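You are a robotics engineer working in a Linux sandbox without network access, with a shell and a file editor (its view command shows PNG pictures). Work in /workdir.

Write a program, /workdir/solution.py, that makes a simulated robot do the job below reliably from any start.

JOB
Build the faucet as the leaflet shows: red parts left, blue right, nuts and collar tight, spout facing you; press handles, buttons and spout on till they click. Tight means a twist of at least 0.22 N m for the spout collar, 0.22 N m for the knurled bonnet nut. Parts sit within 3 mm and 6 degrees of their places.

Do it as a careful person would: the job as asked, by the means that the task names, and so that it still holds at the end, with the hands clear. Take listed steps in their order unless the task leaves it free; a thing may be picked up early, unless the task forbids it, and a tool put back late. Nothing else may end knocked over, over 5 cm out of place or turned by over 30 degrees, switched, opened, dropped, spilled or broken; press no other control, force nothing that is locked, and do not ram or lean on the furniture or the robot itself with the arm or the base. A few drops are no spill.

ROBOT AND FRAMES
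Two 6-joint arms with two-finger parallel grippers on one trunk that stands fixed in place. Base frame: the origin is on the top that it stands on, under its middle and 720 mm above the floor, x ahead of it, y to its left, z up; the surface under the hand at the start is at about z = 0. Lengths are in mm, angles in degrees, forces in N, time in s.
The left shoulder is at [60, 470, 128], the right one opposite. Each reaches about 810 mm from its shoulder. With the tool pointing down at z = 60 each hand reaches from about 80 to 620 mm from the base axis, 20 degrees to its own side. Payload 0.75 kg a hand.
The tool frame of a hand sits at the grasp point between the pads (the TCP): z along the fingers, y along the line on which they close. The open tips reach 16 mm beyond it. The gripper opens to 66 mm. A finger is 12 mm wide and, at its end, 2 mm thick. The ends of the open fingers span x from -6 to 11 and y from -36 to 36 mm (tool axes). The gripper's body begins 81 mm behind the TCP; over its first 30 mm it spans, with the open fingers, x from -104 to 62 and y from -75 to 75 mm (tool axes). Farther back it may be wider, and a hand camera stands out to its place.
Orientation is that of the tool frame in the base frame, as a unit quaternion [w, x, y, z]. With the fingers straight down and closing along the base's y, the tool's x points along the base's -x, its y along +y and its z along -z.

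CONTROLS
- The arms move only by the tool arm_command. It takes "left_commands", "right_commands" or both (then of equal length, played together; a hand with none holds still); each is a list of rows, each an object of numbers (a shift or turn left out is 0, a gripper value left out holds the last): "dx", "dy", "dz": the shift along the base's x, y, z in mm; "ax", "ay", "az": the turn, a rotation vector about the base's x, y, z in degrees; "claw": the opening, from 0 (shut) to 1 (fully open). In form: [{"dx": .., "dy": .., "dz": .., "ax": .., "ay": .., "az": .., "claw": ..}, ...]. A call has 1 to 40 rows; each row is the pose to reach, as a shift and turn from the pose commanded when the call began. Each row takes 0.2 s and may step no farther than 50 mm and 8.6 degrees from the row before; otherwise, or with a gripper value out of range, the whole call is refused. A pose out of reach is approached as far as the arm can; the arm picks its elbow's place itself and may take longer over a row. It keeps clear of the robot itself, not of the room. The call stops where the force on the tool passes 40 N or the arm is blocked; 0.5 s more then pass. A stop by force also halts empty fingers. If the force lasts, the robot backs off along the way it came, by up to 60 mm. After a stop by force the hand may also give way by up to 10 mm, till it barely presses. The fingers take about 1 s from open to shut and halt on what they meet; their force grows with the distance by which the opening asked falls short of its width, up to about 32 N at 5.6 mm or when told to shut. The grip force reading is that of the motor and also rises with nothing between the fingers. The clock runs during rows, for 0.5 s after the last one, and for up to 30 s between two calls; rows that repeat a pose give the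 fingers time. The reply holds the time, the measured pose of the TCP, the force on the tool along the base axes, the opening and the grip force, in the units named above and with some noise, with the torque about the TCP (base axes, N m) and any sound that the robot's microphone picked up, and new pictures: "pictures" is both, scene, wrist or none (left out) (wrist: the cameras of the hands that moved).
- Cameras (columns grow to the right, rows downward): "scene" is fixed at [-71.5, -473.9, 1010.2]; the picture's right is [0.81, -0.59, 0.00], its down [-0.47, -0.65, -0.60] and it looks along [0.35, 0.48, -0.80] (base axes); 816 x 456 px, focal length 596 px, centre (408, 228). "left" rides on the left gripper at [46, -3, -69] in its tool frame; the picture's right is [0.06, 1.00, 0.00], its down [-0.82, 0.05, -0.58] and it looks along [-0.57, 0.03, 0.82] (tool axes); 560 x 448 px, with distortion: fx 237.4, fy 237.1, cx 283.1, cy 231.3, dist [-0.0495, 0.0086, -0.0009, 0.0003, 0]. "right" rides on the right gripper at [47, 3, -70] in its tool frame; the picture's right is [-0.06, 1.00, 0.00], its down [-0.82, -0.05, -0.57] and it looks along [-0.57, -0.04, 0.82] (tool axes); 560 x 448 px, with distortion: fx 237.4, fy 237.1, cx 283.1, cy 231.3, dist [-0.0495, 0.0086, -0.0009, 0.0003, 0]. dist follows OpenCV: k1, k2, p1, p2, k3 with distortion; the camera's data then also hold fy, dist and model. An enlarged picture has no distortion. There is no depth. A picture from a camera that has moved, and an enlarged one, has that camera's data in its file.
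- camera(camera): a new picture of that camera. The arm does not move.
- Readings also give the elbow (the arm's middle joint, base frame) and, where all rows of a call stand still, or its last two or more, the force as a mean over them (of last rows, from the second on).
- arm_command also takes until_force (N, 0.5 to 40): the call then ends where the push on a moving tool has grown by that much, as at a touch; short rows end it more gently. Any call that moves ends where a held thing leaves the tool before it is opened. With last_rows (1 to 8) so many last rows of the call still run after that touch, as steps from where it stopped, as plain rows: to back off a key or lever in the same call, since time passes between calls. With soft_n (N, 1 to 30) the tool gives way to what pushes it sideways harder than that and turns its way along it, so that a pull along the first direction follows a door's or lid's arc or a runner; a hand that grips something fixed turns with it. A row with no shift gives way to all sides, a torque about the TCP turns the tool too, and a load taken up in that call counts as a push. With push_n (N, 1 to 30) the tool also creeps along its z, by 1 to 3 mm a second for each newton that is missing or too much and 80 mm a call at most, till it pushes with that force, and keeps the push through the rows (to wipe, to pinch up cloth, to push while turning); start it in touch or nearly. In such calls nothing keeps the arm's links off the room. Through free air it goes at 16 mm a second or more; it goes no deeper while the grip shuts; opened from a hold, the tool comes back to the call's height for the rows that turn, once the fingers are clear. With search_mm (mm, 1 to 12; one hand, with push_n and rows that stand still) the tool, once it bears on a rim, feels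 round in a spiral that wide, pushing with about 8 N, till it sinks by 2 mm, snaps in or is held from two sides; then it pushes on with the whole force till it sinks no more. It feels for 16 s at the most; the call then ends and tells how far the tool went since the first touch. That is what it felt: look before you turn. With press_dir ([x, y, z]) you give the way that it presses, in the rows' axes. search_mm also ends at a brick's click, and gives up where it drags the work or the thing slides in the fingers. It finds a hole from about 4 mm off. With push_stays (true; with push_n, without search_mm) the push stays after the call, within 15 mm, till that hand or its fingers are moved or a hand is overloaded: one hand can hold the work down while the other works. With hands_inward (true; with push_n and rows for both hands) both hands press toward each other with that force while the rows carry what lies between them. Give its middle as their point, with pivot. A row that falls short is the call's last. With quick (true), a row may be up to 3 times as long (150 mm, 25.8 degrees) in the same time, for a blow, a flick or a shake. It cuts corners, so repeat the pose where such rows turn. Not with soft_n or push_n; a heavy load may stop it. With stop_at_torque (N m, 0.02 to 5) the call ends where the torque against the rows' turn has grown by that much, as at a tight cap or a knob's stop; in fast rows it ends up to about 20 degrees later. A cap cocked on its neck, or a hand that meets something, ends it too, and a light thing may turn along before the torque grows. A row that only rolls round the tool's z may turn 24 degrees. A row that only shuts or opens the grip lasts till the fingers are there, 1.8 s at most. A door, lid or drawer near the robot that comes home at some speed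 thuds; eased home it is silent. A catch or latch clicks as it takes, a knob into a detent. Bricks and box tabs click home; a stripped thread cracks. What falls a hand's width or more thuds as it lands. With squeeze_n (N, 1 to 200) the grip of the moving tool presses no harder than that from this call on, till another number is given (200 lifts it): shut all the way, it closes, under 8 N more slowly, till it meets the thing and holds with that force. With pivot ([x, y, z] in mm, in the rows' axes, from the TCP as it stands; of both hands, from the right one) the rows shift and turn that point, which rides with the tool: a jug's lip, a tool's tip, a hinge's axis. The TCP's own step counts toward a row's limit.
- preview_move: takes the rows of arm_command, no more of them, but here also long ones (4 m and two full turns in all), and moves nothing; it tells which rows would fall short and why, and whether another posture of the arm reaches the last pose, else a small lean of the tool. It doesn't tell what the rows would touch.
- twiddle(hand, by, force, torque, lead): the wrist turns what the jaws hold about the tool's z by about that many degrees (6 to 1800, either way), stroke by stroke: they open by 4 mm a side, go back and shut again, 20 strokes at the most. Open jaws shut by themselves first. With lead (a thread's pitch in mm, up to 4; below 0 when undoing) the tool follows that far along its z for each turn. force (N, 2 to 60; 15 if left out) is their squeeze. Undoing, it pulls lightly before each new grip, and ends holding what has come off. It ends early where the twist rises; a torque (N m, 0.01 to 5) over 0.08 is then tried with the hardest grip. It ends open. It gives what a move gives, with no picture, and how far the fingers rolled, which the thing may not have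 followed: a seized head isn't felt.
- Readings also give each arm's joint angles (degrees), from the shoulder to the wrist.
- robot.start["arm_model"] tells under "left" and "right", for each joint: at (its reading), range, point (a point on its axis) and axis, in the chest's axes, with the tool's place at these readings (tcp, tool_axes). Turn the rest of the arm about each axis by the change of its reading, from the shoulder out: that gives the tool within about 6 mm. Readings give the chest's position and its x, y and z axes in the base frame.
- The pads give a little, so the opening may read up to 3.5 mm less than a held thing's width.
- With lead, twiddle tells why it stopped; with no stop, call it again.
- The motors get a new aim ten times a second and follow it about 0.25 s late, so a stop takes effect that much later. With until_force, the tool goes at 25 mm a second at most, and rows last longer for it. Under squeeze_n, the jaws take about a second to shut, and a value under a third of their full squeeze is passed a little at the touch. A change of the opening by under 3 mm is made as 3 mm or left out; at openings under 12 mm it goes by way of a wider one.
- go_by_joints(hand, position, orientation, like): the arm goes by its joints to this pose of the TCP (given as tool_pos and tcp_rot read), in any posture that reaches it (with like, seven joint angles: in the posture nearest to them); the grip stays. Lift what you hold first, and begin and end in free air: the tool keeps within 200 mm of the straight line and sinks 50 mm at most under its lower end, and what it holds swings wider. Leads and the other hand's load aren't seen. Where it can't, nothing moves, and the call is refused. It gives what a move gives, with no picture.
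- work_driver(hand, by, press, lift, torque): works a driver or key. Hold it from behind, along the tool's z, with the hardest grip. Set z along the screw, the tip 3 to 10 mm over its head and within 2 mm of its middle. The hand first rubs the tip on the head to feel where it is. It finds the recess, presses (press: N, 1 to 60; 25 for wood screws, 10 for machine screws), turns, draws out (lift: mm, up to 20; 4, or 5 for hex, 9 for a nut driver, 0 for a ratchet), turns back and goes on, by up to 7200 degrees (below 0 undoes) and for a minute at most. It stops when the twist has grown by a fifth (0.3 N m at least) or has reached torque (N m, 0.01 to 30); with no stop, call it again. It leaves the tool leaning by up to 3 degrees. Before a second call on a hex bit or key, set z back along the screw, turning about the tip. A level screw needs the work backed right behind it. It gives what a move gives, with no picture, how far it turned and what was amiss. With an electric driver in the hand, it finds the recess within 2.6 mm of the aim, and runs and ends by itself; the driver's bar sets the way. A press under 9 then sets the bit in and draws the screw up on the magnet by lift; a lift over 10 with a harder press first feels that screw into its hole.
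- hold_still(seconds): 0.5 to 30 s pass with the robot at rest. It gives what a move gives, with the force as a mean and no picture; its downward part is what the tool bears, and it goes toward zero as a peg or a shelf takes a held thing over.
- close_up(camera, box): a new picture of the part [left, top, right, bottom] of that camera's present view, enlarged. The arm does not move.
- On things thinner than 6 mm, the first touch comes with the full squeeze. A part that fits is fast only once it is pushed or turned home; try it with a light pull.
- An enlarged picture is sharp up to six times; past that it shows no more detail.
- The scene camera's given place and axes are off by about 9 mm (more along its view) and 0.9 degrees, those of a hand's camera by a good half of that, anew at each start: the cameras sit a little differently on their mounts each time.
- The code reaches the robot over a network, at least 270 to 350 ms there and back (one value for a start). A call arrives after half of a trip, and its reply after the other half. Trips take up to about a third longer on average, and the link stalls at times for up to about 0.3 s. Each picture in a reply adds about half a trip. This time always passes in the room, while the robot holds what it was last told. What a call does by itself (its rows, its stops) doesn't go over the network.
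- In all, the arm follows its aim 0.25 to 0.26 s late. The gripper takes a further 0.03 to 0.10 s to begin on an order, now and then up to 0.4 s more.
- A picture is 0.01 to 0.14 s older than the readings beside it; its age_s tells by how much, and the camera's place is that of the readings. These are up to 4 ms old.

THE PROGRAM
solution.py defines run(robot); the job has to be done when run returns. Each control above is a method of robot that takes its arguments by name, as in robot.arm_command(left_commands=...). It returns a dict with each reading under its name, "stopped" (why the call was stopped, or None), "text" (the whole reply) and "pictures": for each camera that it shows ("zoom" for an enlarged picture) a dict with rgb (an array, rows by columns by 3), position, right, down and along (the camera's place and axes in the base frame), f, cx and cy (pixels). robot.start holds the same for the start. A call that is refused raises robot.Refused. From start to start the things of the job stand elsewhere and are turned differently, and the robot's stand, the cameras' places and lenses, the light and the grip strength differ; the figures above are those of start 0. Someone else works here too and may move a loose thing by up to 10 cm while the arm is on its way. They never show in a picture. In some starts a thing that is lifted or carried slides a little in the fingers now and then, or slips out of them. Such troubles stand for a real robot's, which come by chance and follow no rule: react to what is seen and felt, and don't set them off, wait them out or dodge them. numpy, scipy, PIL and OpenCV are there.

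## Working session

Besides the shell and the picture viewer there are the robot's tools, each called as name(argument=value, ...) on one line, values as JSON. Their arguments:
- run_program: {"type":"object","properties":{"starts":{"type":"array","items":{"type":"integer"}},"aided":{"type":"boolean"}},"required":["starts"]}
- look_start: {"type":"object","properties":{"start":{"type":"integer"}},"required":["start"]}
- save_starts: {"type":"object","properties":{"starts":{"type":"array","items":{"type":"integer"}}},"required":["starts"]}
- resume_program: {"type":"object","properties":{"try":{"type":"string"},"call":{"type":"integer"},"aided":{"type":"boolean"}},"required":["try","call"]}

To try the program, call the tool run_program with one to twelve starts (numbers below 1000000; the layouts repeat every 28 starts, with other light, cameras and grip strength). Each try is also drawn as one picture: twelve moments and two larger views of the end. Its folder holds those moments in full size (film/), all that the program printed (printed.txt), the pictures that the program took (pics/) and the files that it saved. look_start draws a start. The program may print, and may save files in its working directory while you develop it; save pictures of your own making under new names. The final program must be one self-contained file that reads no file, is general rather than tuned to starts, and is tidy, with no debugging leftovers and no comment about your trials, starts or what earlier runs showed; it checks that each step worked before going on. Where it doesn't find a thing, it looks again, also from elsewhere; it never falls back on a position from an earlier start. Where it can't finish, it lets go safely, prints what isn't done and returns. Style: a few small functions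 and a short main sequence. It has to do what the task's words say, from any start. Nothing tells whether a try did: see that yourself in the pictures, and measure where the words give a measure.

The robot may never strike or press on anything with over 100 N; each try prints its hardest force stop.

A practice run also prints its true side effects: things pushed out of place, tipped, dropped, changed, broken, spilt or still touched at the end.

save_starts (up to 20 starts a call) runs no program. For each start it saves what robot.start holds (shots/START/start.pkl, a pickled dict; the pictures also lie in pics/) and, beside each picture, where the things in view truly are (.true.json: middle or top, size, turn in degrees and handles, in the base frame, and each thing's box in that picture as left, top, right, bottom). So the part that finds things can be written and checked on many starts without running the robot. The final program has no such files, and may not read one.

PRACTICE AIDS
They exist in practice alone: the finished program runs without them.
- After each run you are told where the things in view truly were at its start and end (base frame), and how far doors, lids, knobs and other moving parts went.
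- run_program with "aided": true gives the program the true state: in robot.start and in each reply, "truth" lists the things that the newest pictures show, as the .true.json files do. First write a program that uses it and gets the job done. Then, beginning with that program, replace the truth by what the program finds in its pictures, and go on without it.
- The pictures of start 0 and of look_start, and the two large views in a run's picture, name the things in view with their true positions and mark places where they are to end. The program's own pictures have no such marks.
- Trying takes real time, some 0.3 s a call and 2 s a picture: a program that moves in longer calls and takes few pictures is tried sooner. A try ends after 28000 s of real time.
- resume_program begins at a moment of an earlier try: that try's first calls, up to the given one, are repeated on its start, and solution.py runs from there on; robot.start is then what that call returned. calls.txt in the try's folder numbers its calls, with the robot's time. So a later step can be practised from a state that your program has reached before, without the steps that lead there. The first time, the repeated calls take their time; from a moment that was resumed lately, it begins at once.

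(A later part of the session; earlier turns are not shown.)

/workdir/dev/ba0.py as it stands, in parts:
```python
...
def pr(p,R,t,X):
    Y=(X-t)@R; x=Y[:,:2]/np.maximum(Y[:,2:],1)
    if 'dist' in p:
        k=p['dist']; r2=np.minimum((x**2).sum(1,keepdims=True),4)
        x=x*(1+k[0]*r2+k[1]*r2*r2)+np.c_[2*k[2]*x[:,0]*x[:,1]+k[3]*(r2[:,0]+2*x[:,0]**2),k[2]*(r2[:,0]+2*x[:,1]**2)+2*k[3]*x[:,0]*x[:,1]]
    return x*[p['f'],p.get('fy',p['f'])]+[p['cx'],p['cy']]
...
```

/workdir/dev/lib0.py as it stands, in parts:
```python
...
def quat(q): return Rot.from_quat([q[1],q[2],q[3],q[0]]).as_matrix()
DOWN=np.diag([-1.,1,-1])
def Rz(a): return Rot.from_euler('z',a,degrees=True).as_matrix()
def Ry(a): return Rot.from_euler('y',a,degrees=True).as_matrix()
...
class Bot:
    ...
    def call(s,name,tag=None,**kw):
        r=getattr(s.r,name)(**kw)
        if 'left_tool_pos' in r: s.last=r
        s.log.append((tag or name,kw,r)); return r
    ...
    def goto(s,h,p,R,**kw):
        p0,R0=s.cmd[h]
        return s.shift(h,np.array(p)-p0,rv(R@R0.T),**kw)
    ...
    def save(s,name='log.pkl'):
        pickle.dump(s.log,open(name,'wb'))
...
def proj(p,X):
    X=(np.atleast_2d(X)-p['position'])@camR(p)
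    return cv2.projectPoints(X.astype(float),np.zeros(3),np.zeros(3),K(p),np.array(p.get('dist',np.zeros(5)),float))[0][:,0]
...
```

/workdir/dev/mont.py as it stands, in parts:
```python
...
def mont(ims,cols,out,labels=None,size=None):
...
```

View /workdir/out/a.jpg

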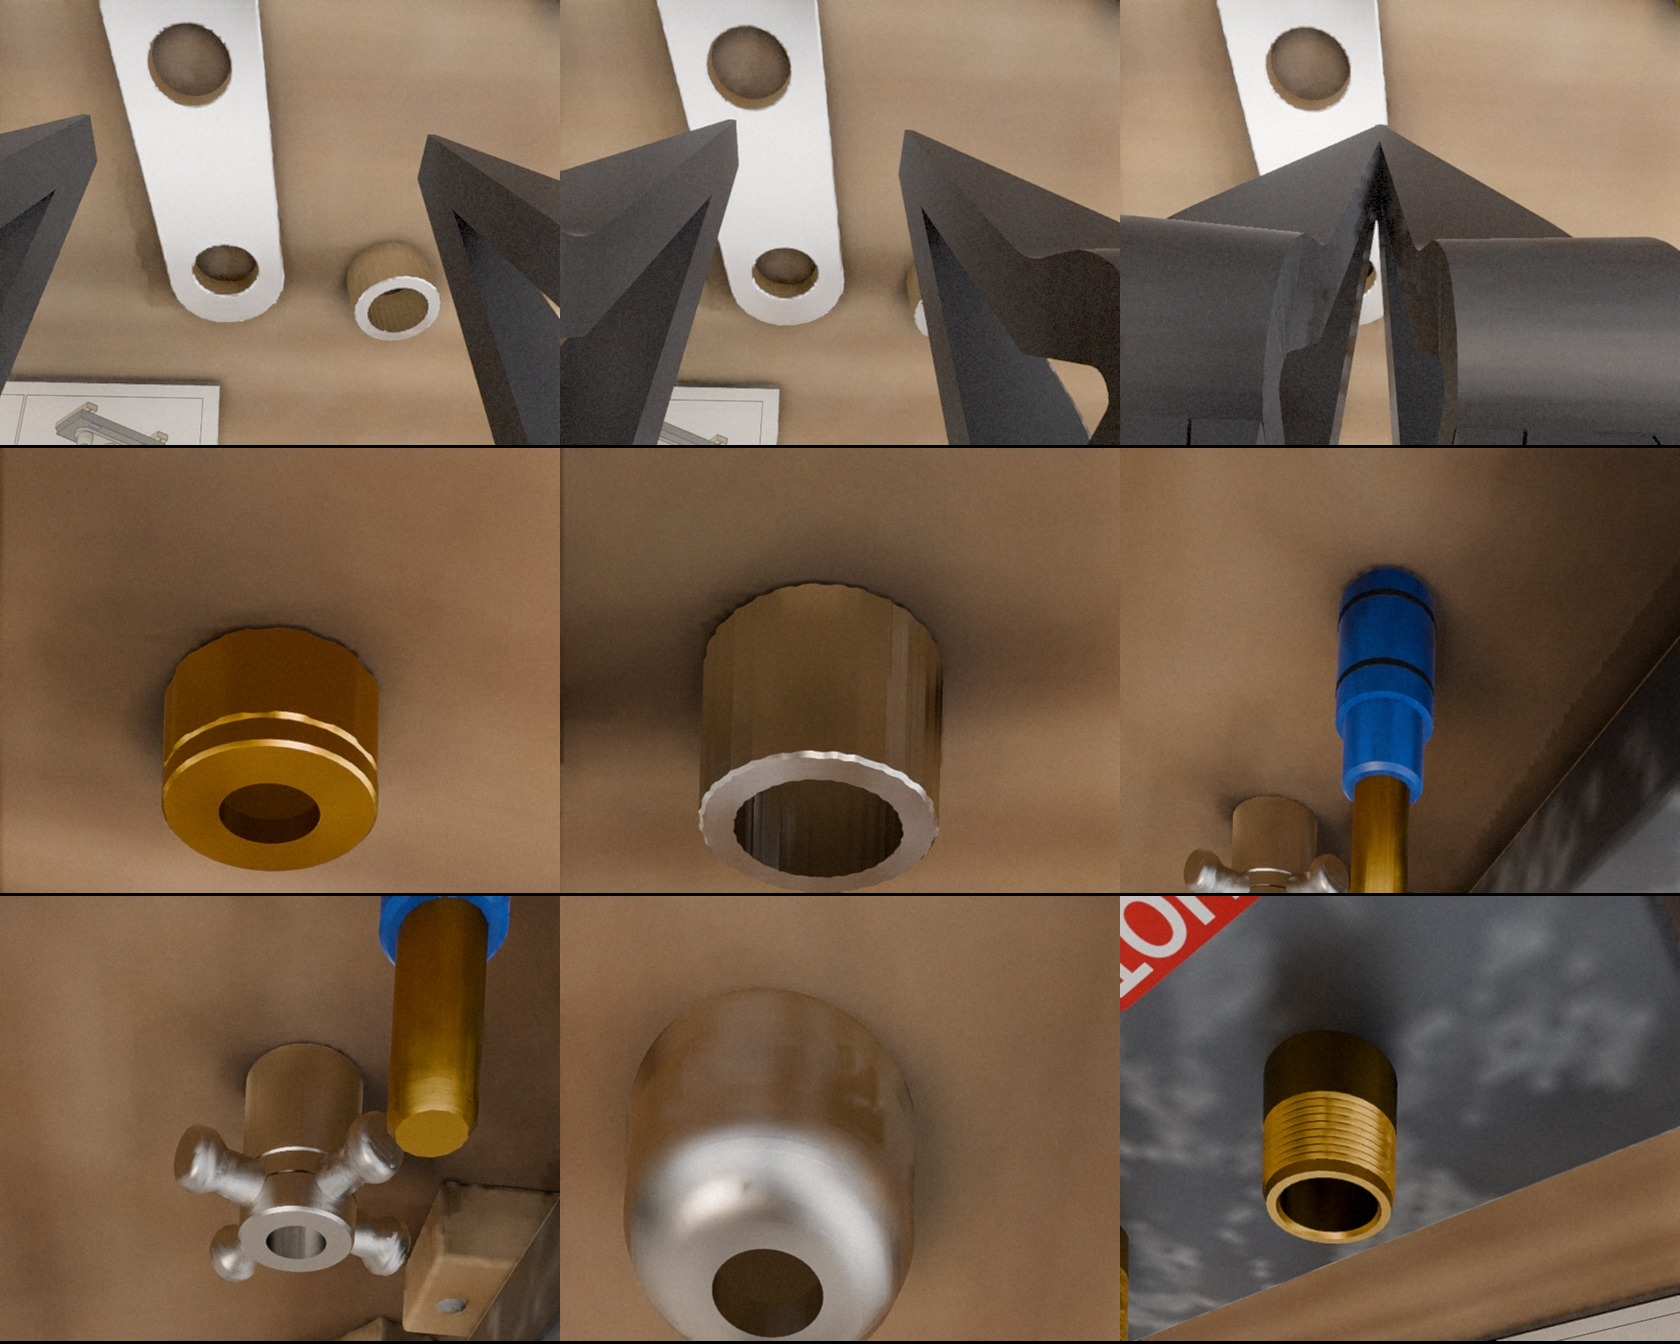

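```bash
cd /workdir; cat > dev/fing.py <<'EOF'
from ba0 import *
L=pickle.load(open('runs/010_start0/log.pkl','rb'))
W=[r['left_grip_width'] for t,k,r in L if t=='claw'][:4]; Z=[r['pictures']['zoom'] for t,k,r in L if t=='fing'][:4]; Fp=[r['pictures']['left'] for t,k,r in L if t=='claw'][:4]
Rc=Rot.from_rotvec([-28.06,-26.44,83.66],degrees=True).as_matrix(); Rc=Rot.from_rotvec([-.29,-.36,-.15],degrees=True).as_matrix()@Rc
def seg(x,w):
    xa,xb,t,xc,yc,xd,yd=x[:7]; P=[];T=[]
    for s in(1,-1):
        A=np.array([xa,s*w/2,16]);B=np.array([xb,s*w/2,16]);A2=np.array([xa,s*(w/2+t),16]);C=np.array([xc,s*(w/2+yc),-14]);D=np.array([xd,s*(w/2+yd),-4])
        for a,b,n in((D,A2,12),(A2,A,2),(A,B,8),(B,C,14)):
            k=np.linspace(.15,.85,n)[:,None] if n>2 else np.array([[.4],[.6]]); P.append(a+(b-a)*k); T.append(np.tile((b-a)*s,(n,1)))
    return np.vstack(P),np.vstack(T)
def meas(p,t,x,w,rng):
    P,T=seg(x,w); u=pr(p,Rc,t,P); tt=pr(p,Rc,t,P+T*.01)-u; n=-np.c_[tt[:,1],-tt[:,0]]; n/=np.linalg.norm(n,axis=1,keepdims=True)
    s=np.arange(-rng-2,rng+2.01,.5); xy=(u[:,None]+n[:,None]*s[None,:,None]).astype(np.float32)
    v=cv2.remap(p['rgb'].astype(np.float32).mean(2),xy[...,0],xy[...,1],1); d=gaussian_filter1d(v,1.6,axis=1,order=1)
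    i=np.argmax(d[:,4:-4],1)+4; a=np.arange(len(i)); y0,y1,y2=d[a,i-1],d[a,i],d[a,i+1]
    off=s[i]+.5*np.clip(.5*(y0-y2)/np.minimum(y0-2*y1+y2,-1e-6),-1,1)
    return u+n*off[:,None],n,y1>2
x=np.array([6,-6,2,-16,0,18,14,0.8,-72.])
for rng in(30,20,10,5,3,3):
    t=lambda x:np.array([52.1,x[7],x[8]])
    M=[meas(p,t(x),x,w,rng) for p,w in zip(Z,W)]
    r=least_squares(lambda x:np.concatenate([((pr(p,Rc,t(x),seg(x,w)[0])-m)*n).sum(1)[ok] for p,w,(m,n,ok) in zip(Z,W,M)]),x,loss='cauchy',f_scale=rng/4); x=r.x
    print(x,np.median(abs(r.fun)),len(r.fun))
ims=[]
for p,w in ((Z[0],W[0]),(Z[2],W[2])):
    im=p['rgb'].copy()
    for u in pr(p,Rc,t(x),seg(x,w)[0]): cv2.circle(im,tuple(int(x) for x in np.round(u*16)),20,(0,255,0),-1,cv2.LINE_AA,4)
    ims.append(im)
mont(ims,2,'out/a.jpg')
# pixel convention: shift between the full and the enlarged picture
for tag in ('nut','collar','cart','shank','dome'):
    a=[r['pictures']['left'] for t,k,r in L if t==tag+'_full'][0]; z=[r['pictures']['zoom'] for t,k,r in L if t==tag][0]
    H,Wd=z['rgb'].shape[:2]; uu,vv=np.meshgrid(np.arange(Wd),np.arange(H)); X=np.c_[(uu.ravel()-z['cx'])/z['f'],(vv.ravel()-z['cy'])/z['f'],np.ones(H*Wd)]*100
    m=pr(a,np.eye(3),np.zeros(3),X).reshape(H,Wd,2).astype(np.float32); w=cv2.remap(a['rgb'],m[...,0],m[...,1],cv2.INTER_CUBIC)
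    k=z['f']/a['f']; A=np.eye(2,3,dtype=np.float32)
    cv2.findTransformECC(cv2.GaussianBlur(z['rgb'][...,0],(0,0),k*.7).astype(np.float32),w[...,0].astype(np.float32),A,cv2.MOTION_TRANSLATION,(3,100,1e-6))
    print(tag,round(k,2),A[:,2],A[:,2]/k,H,Wd)
EOF
python3 dev/fing.py
```

```text
[  8.39  -0.25 -17.37 -15.31   4.45   9.99   0.87   0.66 -77.78] 0.6218749129248415 273
[   2.13   -1.59  -12.9   -11.81    2.86  398.71 -822.86    0.63  -82.44] 0.3336712352361957 181
[ 195.54   -1.58  542.42  -11.76    2.77  112.3  -822.86    0.64  -82.44] 0.19144338840951114 170
[ 195.54   -1.74 1038.79  -12.63    3.05 2202.22 -822.86    0.64  -80.82] 0.14552782550222876 105
[   195.54     -1.74 -11852.87    -12.67      3.07   1978.51   -822.86      0.64    -80.83] 0.1347920336262005 105
[   195.54     -1.74 -47985.66    -12.67      3.07   2704.81   -822.86      0.64    -80.84] 0.12740502342002083 105
nut 4.33 [-1.22 -2.8 ] [-0.28 -0.65] 445 560
collar 4.33 [-1.31 -2.71] [-0.3  -0.63] 445 560
cart 3.7 [-1.21 -1.83] [-0.33 -0.5 ] 445 560
shank 3.23 [-1.07 -1.74] [-0.33 -0.54] 445 560
dome 3.69 [-0.74 -2.24] [-0.2  -0.61] 445 560
```

View /workdir/out/a.jpg

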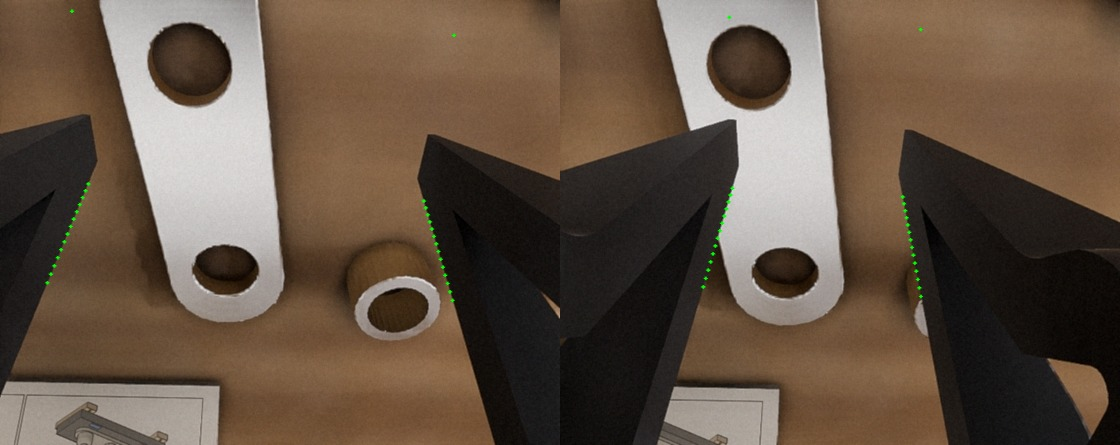

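```bash
cd /workdir; sed -i 's/^x=np.array(\[6,-6,2,-16,0,18,14,0.8,-72.\])/x=np.array([9.4,-.4,1.4,-12.7,0,16,18,0.65,-82.])/; s/for rng in(30,20,10,5,3,3)/for rng in(8,5,3,3)/' dev/fing.py
python3 - <<'EOF'
import re
s=open('/workdir/dev/fing.py').read()
s=s.replace("for tag in ('nut','collar','cart','shank','dome'):\n    a=[r['pictures']['left'] for t,k,r in L if t==tag+'_full'][0]; z=[r['pictures']['zoom'] for t,k,r in L if t==tag][0]","for tag,(a,z) in enumerate(zip(Fp,Z)):")
s=s.replace("cv2.MOTION_TRANSLATION","cv2.MOTION_AFFINE").replace("print(tag,round(k,2),A[:,2],A[:,2]/k,H,Wd)","print(tag,round(k,2),(A[:,:2]-np.eye(2)).ravel()*1000,A@[280,222,1]-[280,222],H,Wd)")
s=s.replace("r=least_squares(lambda x:np.concatenate([((pr(p,Rc,t(x),seg(x,w)[0])-m)*n).sum(1)[ok] for p,w,(m,n,ok) in zip(Z,W,M)]),x,","r=least_squares(lambda y:np.concatenate([((pr(p,Rc,t(y),seg(y,w)[0])-m)*n).sum(1)[ok] for p,w,(m,n,ok) in zip(Z,W,M)]+[(y-x)*.3]),x,")
open('/workdir/dev/fing.py','w').write(s)
EOF
python3 dev/fing.py
```

```text
[  8.5   -1.55  -5.18 -11.89   2.63  13.47  17.9    0.67 -82.31] 0.24396494501853697 192
[ 10.4   -1.6   -4.2  -11.87   2.82  10.32  17.34   0.66 -82.33] 0.21255663208816009 230
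[ 10.71  -1.61  -4.69 -11.89   2.83  12.5    9.97   0.66 -82.3 ] 0.21237054902428057 263
[ 10.65  -1.61  -4.6  -11.88   2.83  11.33  13.6    0.67 -82.32] 0.19959590308851416 247
0 2.27 [ 0.74 -1.36  2.68 -1.64] [-0.41 -0.68] 445 560
1 2.27 [ 0.75 -1.39  1.82 -1.19] [-0.35 -0.52] 445 560
2 2.27 [ 1.33 -1.32  1.84 -1.27] [-0.43 -0.51] 445 560
3 2.27 [ 1.14 -1.6   0.93  0.55] [-0.34 -0.35] 445 560
```

View /workdir/out/a.jpg

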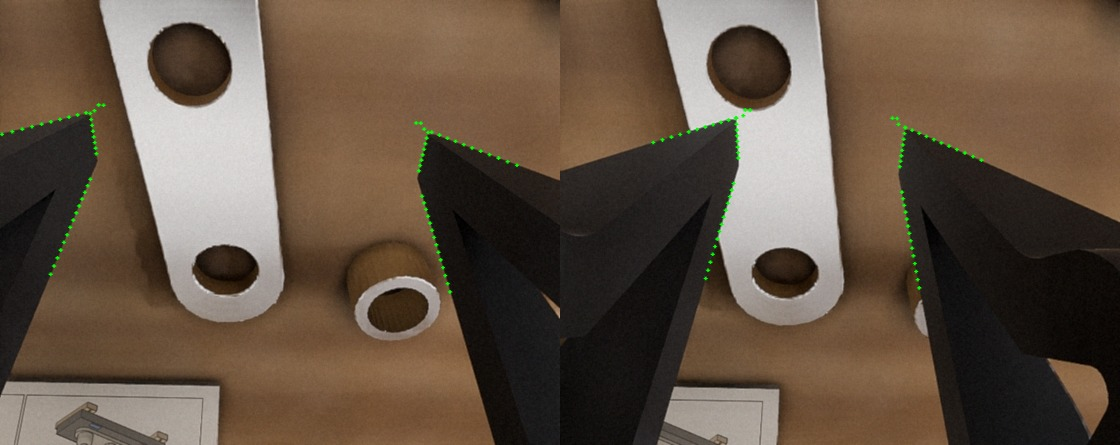

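```bash
cd /workdir; cat > solution.py <<'EOF'
import sys,os,time
sys.path.insert(0,'/workdir/dev')
from lib0 import *
def run(robot):
    b=Bot(robot); h='left'; sc=robot.start['pictures']['scene']
    r,d,a=sc['right'],sc['down'],sc['along']
    def shot(tag,c,w):
        u,v=proj(sc,c)[0]; b.call('close_up',tag,camera='scene',box=[int(u-w*1.2),int(v-w*.68),int(u+w*1.2),int(v+w*.68)])
    # tool z along the picture's right, broadside to the scene camera
    p=np.array([330,60,300.])
    b.goto(h,[330,250,320],Rz(-36)@DOWN)
    R=np.array([a,np.cross(r,a),r]).T; b.goto(h,p,R,hold=3); shot('x_along',p-R[:,2]*110,95)
    R=R@Rz(-90); b.goto(h,p,R,hold=3); shot('y_along',p-R[:,2]*110,95)
    b.goto(h,[330,250,320],Rz(-36)@DOWN); b.goto(h,[400,150,200],Rz(0)@DOWN,hold=2)
    b.call('close_up','leaf',camera=h,box=[150,250,420,448])
    b.goto(h,[380,20,130],Rz(0)@Ry(-45)@DOWN,hold=2)
    b.call('close_up','leaf2',camera=h,box=[150,20,420,240])
    b.goto(h,[300,400,300],DOWN)
    h='right'
    b.goto(h,[330,-480,330],DOWN)
    for tag,p,R,box in (('top',[300,-340,300],Rz(30)@DOWN,[130,20,430,260]),('side',[230,-440,170],Rz(35)@Ry(-75)@DOWN,[100,0,460,288]),('btn',[170,-400,60],Rz(35)@Ry(-40)@DOWN,[200,80,360,208])):
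        b.goto(h,[p[0],p[1],max(p[2],280)],R); b.goto(h,p,R,hold=2); b.call('close_up',tag,camera=h,box=box)
        b.goto(h,[p[0]-30,p[1]-30,max(p[2],280)],R)
    print([k for k in b.log[-2][2]])
    b.save()
EOF
```

```text
(no output)
```

run_program(starts=[0])

```text
start 0: the program ran to its end; ended at 43 s after 24 calls; force stops 0; side effects: none; picture: runs/011_start0/film.png
truly, at the start (base frame, mm): faucet deck plate middle [337.0, 312.0, 6.0], turned 7.0 degrees; red valve cartridge middle [285.0, -239.0, 45.0], turned -23.0 degrees; handle dome middle [17.0, 174.0, 16.0], turned -166.0 degrees; blue valve cartridge middle [179.0, 49.0, 33.0], turned -166.0 degrees; handle dome middle [42.0, 336.0, 16.0], turned 7.0 degrees; spout collar middle [446.0, 408.0, 14.0], turned -158.0 degrees; knurled bonnet nut middle [410.0, 571.0, 10.0], turned 143.0 degrees; cross handle middle [514.0, -337.0, 17.0], turned -85.0 degrees; knurled bonnet nut middle [295.0, 464.0, 10.0], turned -134.0 degrees; cross handle middle [170.0, -38.0, 17.0], turned 60.0 degrees; blue index button middle [451.0, -247.0, 9.0], turned -62.0 degrees; gooseneck spout middle [318.0, -328.0, 120.0], turned -31.0 degrees; faucet parts block middle [275.0, -236.0, 20.0], turned -121.0 degrees; leaflet middle [617.0, 107.0, 133.0], turned -92.0 degrees
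truly, at the end (base frame, mm): faucet deck plate middle [337.0, 312.0, 6.0], turned 7.0 degrees; red valve cartridge middle [285.0, -239.0, 45.0], turned -23.0 degrees; handle dome middle [17.0, 174.0, 16.0], turned -166.0 degrees; blue valve cartridge middle [179.0, 49.0, 33.0], turned -166.0 degrees; handle dome middle [42.0, 336.0, 16.0], turned 7.0 degrees; spout collar middle [446.0, 408.0, 14.0], turned -158.0 degrees; knurled bonnet nut middle [410.0, 571.0, 10.0], turned 143.0 degrees; cross handle middle [514.0, -337.0, 17.0], turned -85.0 degrees; knurled bonnet nut middle [295.0, 464.0, 10.0], turned -134.0 degrees; cross handle middle [170.0, -38.0, 17.0], turned 60.0 degrees; blue index button middle [451.0, -247.0, 9.0], turned -62.0 degrees; gooseneck spout middle [318.0, -328.0, 120.0], turned -31.0 degrees; faucet parts block middle [275.0, -236.0, 20.0], turned -121.0 degrees
['stopped', 'text', '3.38 times; it has an f, cx and cy of its own', 'pictures']
```

```bash
cd /workdir; python3 - <<'EOF'
import sys; sys.path.insert(0,'dev')
from lib0 import *; from mont import mont
L=pickle.load(open('runs/011_start0/log.pkl','rb'))
ims=[]; prev=None
for t,k,r in L:
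    if 'left_tool_pos' in r: prev=r
    if 'zoom' in r.get('pictures',{}):
        p=r['pictures']['zoom']; im=p['rgb'].copy()
        if t.endswith('along'):
            im=(255*(im/255.)**.6).astype(np.uint8)
            p0,R0=np.array(prev['left_tool_pos']),quat(prev['left_tcp_rot']); e=np.array([0,1,0]) if t[0]=='x' else np.array([1,0,0])
            for a in range(-100,101,25):
                for z in range(-250,26,25):
                    u=proj(p,p0+R0@(e*a+[0,0,z]))[0]; cv2.circle(im,tuple(int(x) for x in u),2,(255,0,0) if a==0 or z%100==0 else ((0,255,0) if a>0 else (0,255,255)),-1)
        ims.append(im)
mont(ims[:2],2,'out/a.jpg',None,(816,456)); mont(ims[2:],3,'out/b.jpg',None,(560,448))
EOF
```

```text
(no output)
```

View /workdir/out/a.jpg

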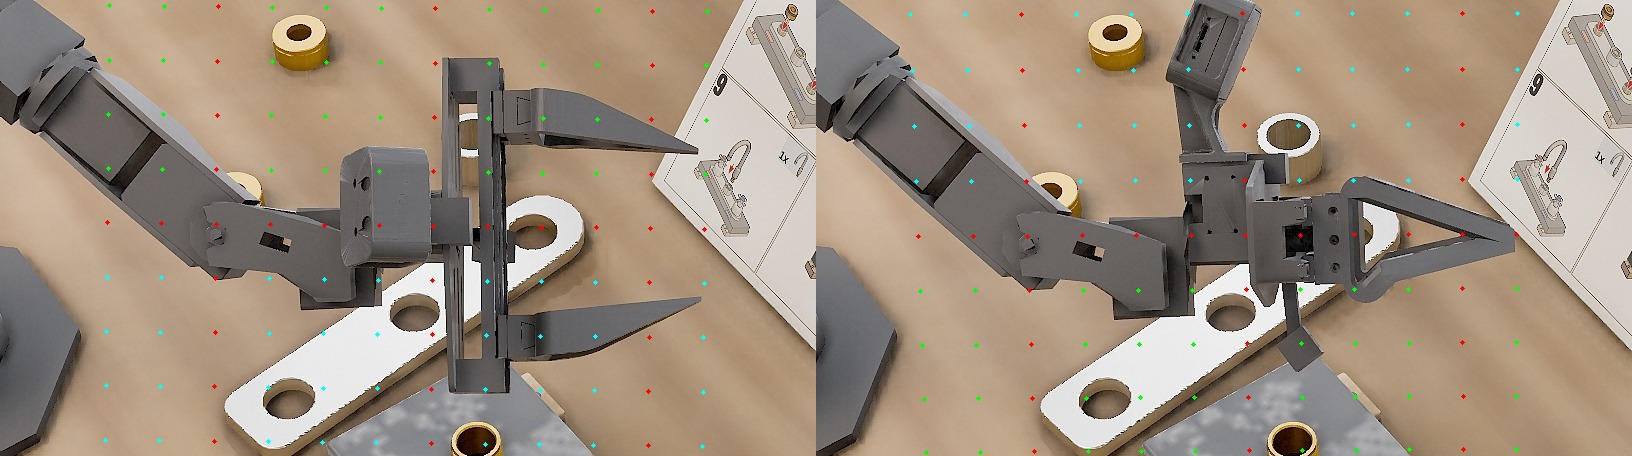

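View /workdir/out/b.jpg

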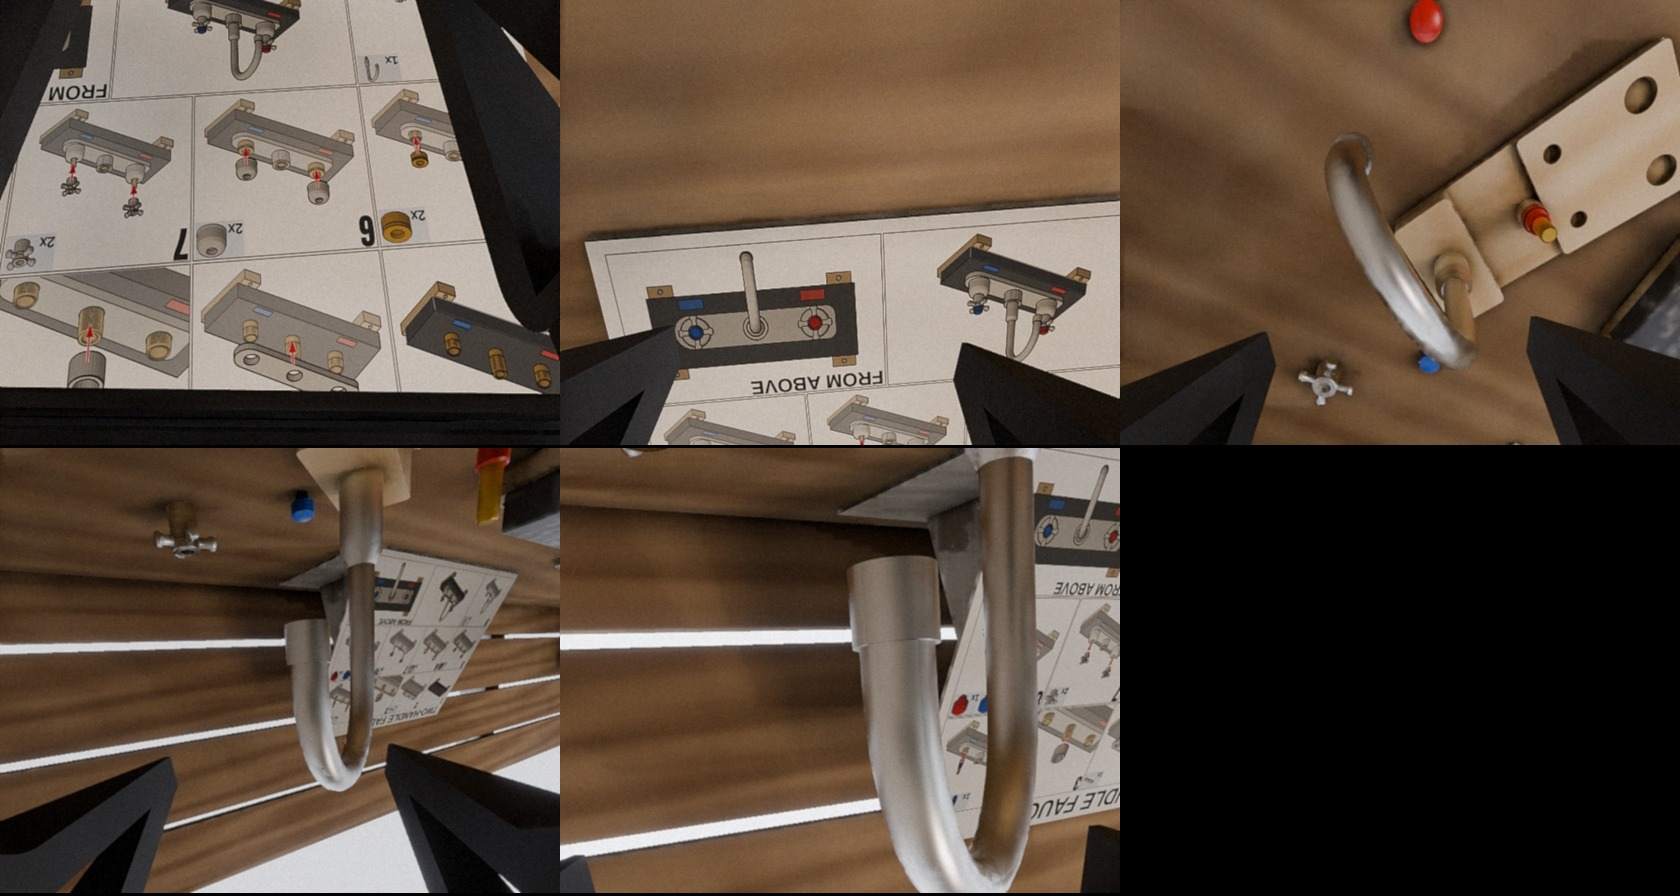

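```bash
cd /workdir; ls; ls dev runs; cat dev/lib0.py; cat dev/mont.py
```

```text
dev
out
pics
runs
shots
solution.py
start0
dev:
__pycache__
ba0.py
ba1.py
fing.py
kin0.py
kin1.py
kin2.py
lib0.py
mont.py
t1.py
tab.py

runs:
003_start0
004_start0
005_start0
006_start0
007_start4
008_start4
009_start4
010_start0
011_start0
import numpy as np, pickle, os
from scipy.spatial.transform import Rotation as Rot
def quat(q): return Rot.from_quat([q[1],q[2],q[3],q[0]]).as_matrix()
DOWN=np.diag([-1.,1,-1])
def Rz(a): return Rot.from_euler('z',a,degrees=True).as_matrix()
def Ry(a): return Rot.from_euler('y',a,degrees=True).as_matrix()
def Rx(a): return Rot.from_euler('x',a,degrees=True).as_matrix()
def rv(R): return Rot.from_matrix(R).as_rotvec(degrees=True)
class Bot:
    def __init__(s,robot):
        s.r=robot; s.last=robot.start; s.log=[('start',{},robot.start)]
        s.cmd={h:s.pose(h) for h in('left','right')}
    def pose(s,h): return np.array(s.last[h+'_tool_pos']),quat(s.last[h+'_tcp_rot'])
    def call(s,name,tag=None,**kw):
        r=getattr(s.r,name)(**kw)
        if 'left_tool_pos' in r: s.last=r
        s.log.append((tag or name,kw,r)); return r
    def shift(s,h,d,w=(0,0,0),claw=None,step=30,astep=7,hold=0,tag=None,**kw):
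        d=np.array(d,float); w=np.array(w,float)
        n=max(1,int(np.ceil(max(np.linalg.norm(d)/step,np.linalg.norm(w)/astep))))
        rows=[]
        for i in list(range(1,n+1))+[n]*hold:
            t=i/n; row=dict(zip(('dx','dy','dz','ax','ay','az'),map(float,np.r_[d*t,w*t])))
            if claw is not None: row['claw']=claw
            rows.append(row)
        r=s.call('arm_command',tag,**{h+'_commands':rows},**kw)
        p,R=s.cmd[h]; s.cmd[h]=(p+d,Rot.from_rotvec(w,degrees=True).as_matrix()@R)
        return r
    def goto(s,h,p,R,**kw):
        p0,R0=s.cmd[h]
        return s.shift(h,np.array(p)-p0,rv(R@R0.T),**kw)
    def err(s,h):
        p,R=s.pose(h); pc,Rc=s.cmd[h]
        return np.round(p-pc,1),np.round(rv(R@Rc.T),2)
    def save(s,name='log.pkl'):
        pickle.dump(s.log,open(name,'wb'))
import cv2
def camR(p): return np.array([p['right'],p['down'],p['along']]).T
def K(p): return np.array([[p['f'],0,p['cx']],[0,p.get('fy',p['f']),p['cy']],[0,0,1]])
def proj(p,X):
    X=(np.atleast_2d(X)-p['position'])@camR(p)
    return cv2.projectPoints(X.astype(float),np.zeros(3),np.zeros(3),K(p),np.array(p.get('dist',np.zeros(5)),float))[0][:,0]
def ray(p,uv):
    n=cv2.undistortPoints(np.array(uv,float).reshape(-1,1,2),K(p),np.array(p.get('dist',np.zeros(5)),float))[:,0]
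    return np.c_[n,np.ones(len(n))]@camR(p).T
def onz(p,uv,z):
    d=ray(p,uv); return p['position']+d*((z-p['position'][2])/d[:,2])[:,None]
J=[0,1,3,4,5,6]
def fk(m,q,full=False):
    R=np.eye(3); t=np.zeros(3); ax=[];pt=[]
    for j,a in zip(J,q):
        w=np.array(m['axis'][j]); w/=np.linalg.norm(w); c=np.array(m['point'][j])+[0,0,128]
        ax.append(R@w); pt.append(R@c+t)
        Q=Rot.from_rotvec(w*(a-m['at'][j]),degrees=True).as_matrix(); t=t+R@(c-Q@c); R=R@Q
    p=R@(np.array(m['tcp'])+[0,0,128])+t; Rt=R@np.array(m['tool_axes']).T
    return (p,Rt,np.array(ax),np.array(pt)) if full else (p,Rt)
def jac(m,q):
    p1,R1,ax,pt=fk(m,q,True); return np.c_[np.cross(ax,p1-pt)*np.pi/180,ax].T
def ik(m,p,R,q):
    for _ in range(5):
        p1,R1=fk(m,q)
        q=q+np.linalg.solve(jac(m,q),np.r_[p-p1,rv(R@R1.T)])
    return q
import sys,cv2,numpy as np
def mont(ims,cols,out,labels=None,size=None):
    size=size or ims[0].shape[1::-1]
    r=[]
    for i,im in enumerate(ims):
        k=min(size[0]/im.shape[1],size[1]/im.shape[0])
        t=cv2.resize(im,None,fx=k,fy=k,interpolation=cv2.INTER_AREA if k<1 else cv2.INTER_LINEAR)[:size[1],:size[0]]
        c=np.zeros((size[1],size[0],3),np.uint8); c[:t.shape[0],:t.shape[1]]=t if t.ndim==3 else t[...,None]
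        if labels: cv2.putText(c,str(labels[i]),(4,16),0,.5,(0,255,0),1,cv2.LINE_AA)
        r.append(c)
    while len(r)%cols: r.append(np.zeros_like(r[0]))
    cv2.imwrite(out,np.vstack([np.hstack(r[i:i+cols]) for i in range(0,len(r),cols)])[...,::-1],[1,92])
```

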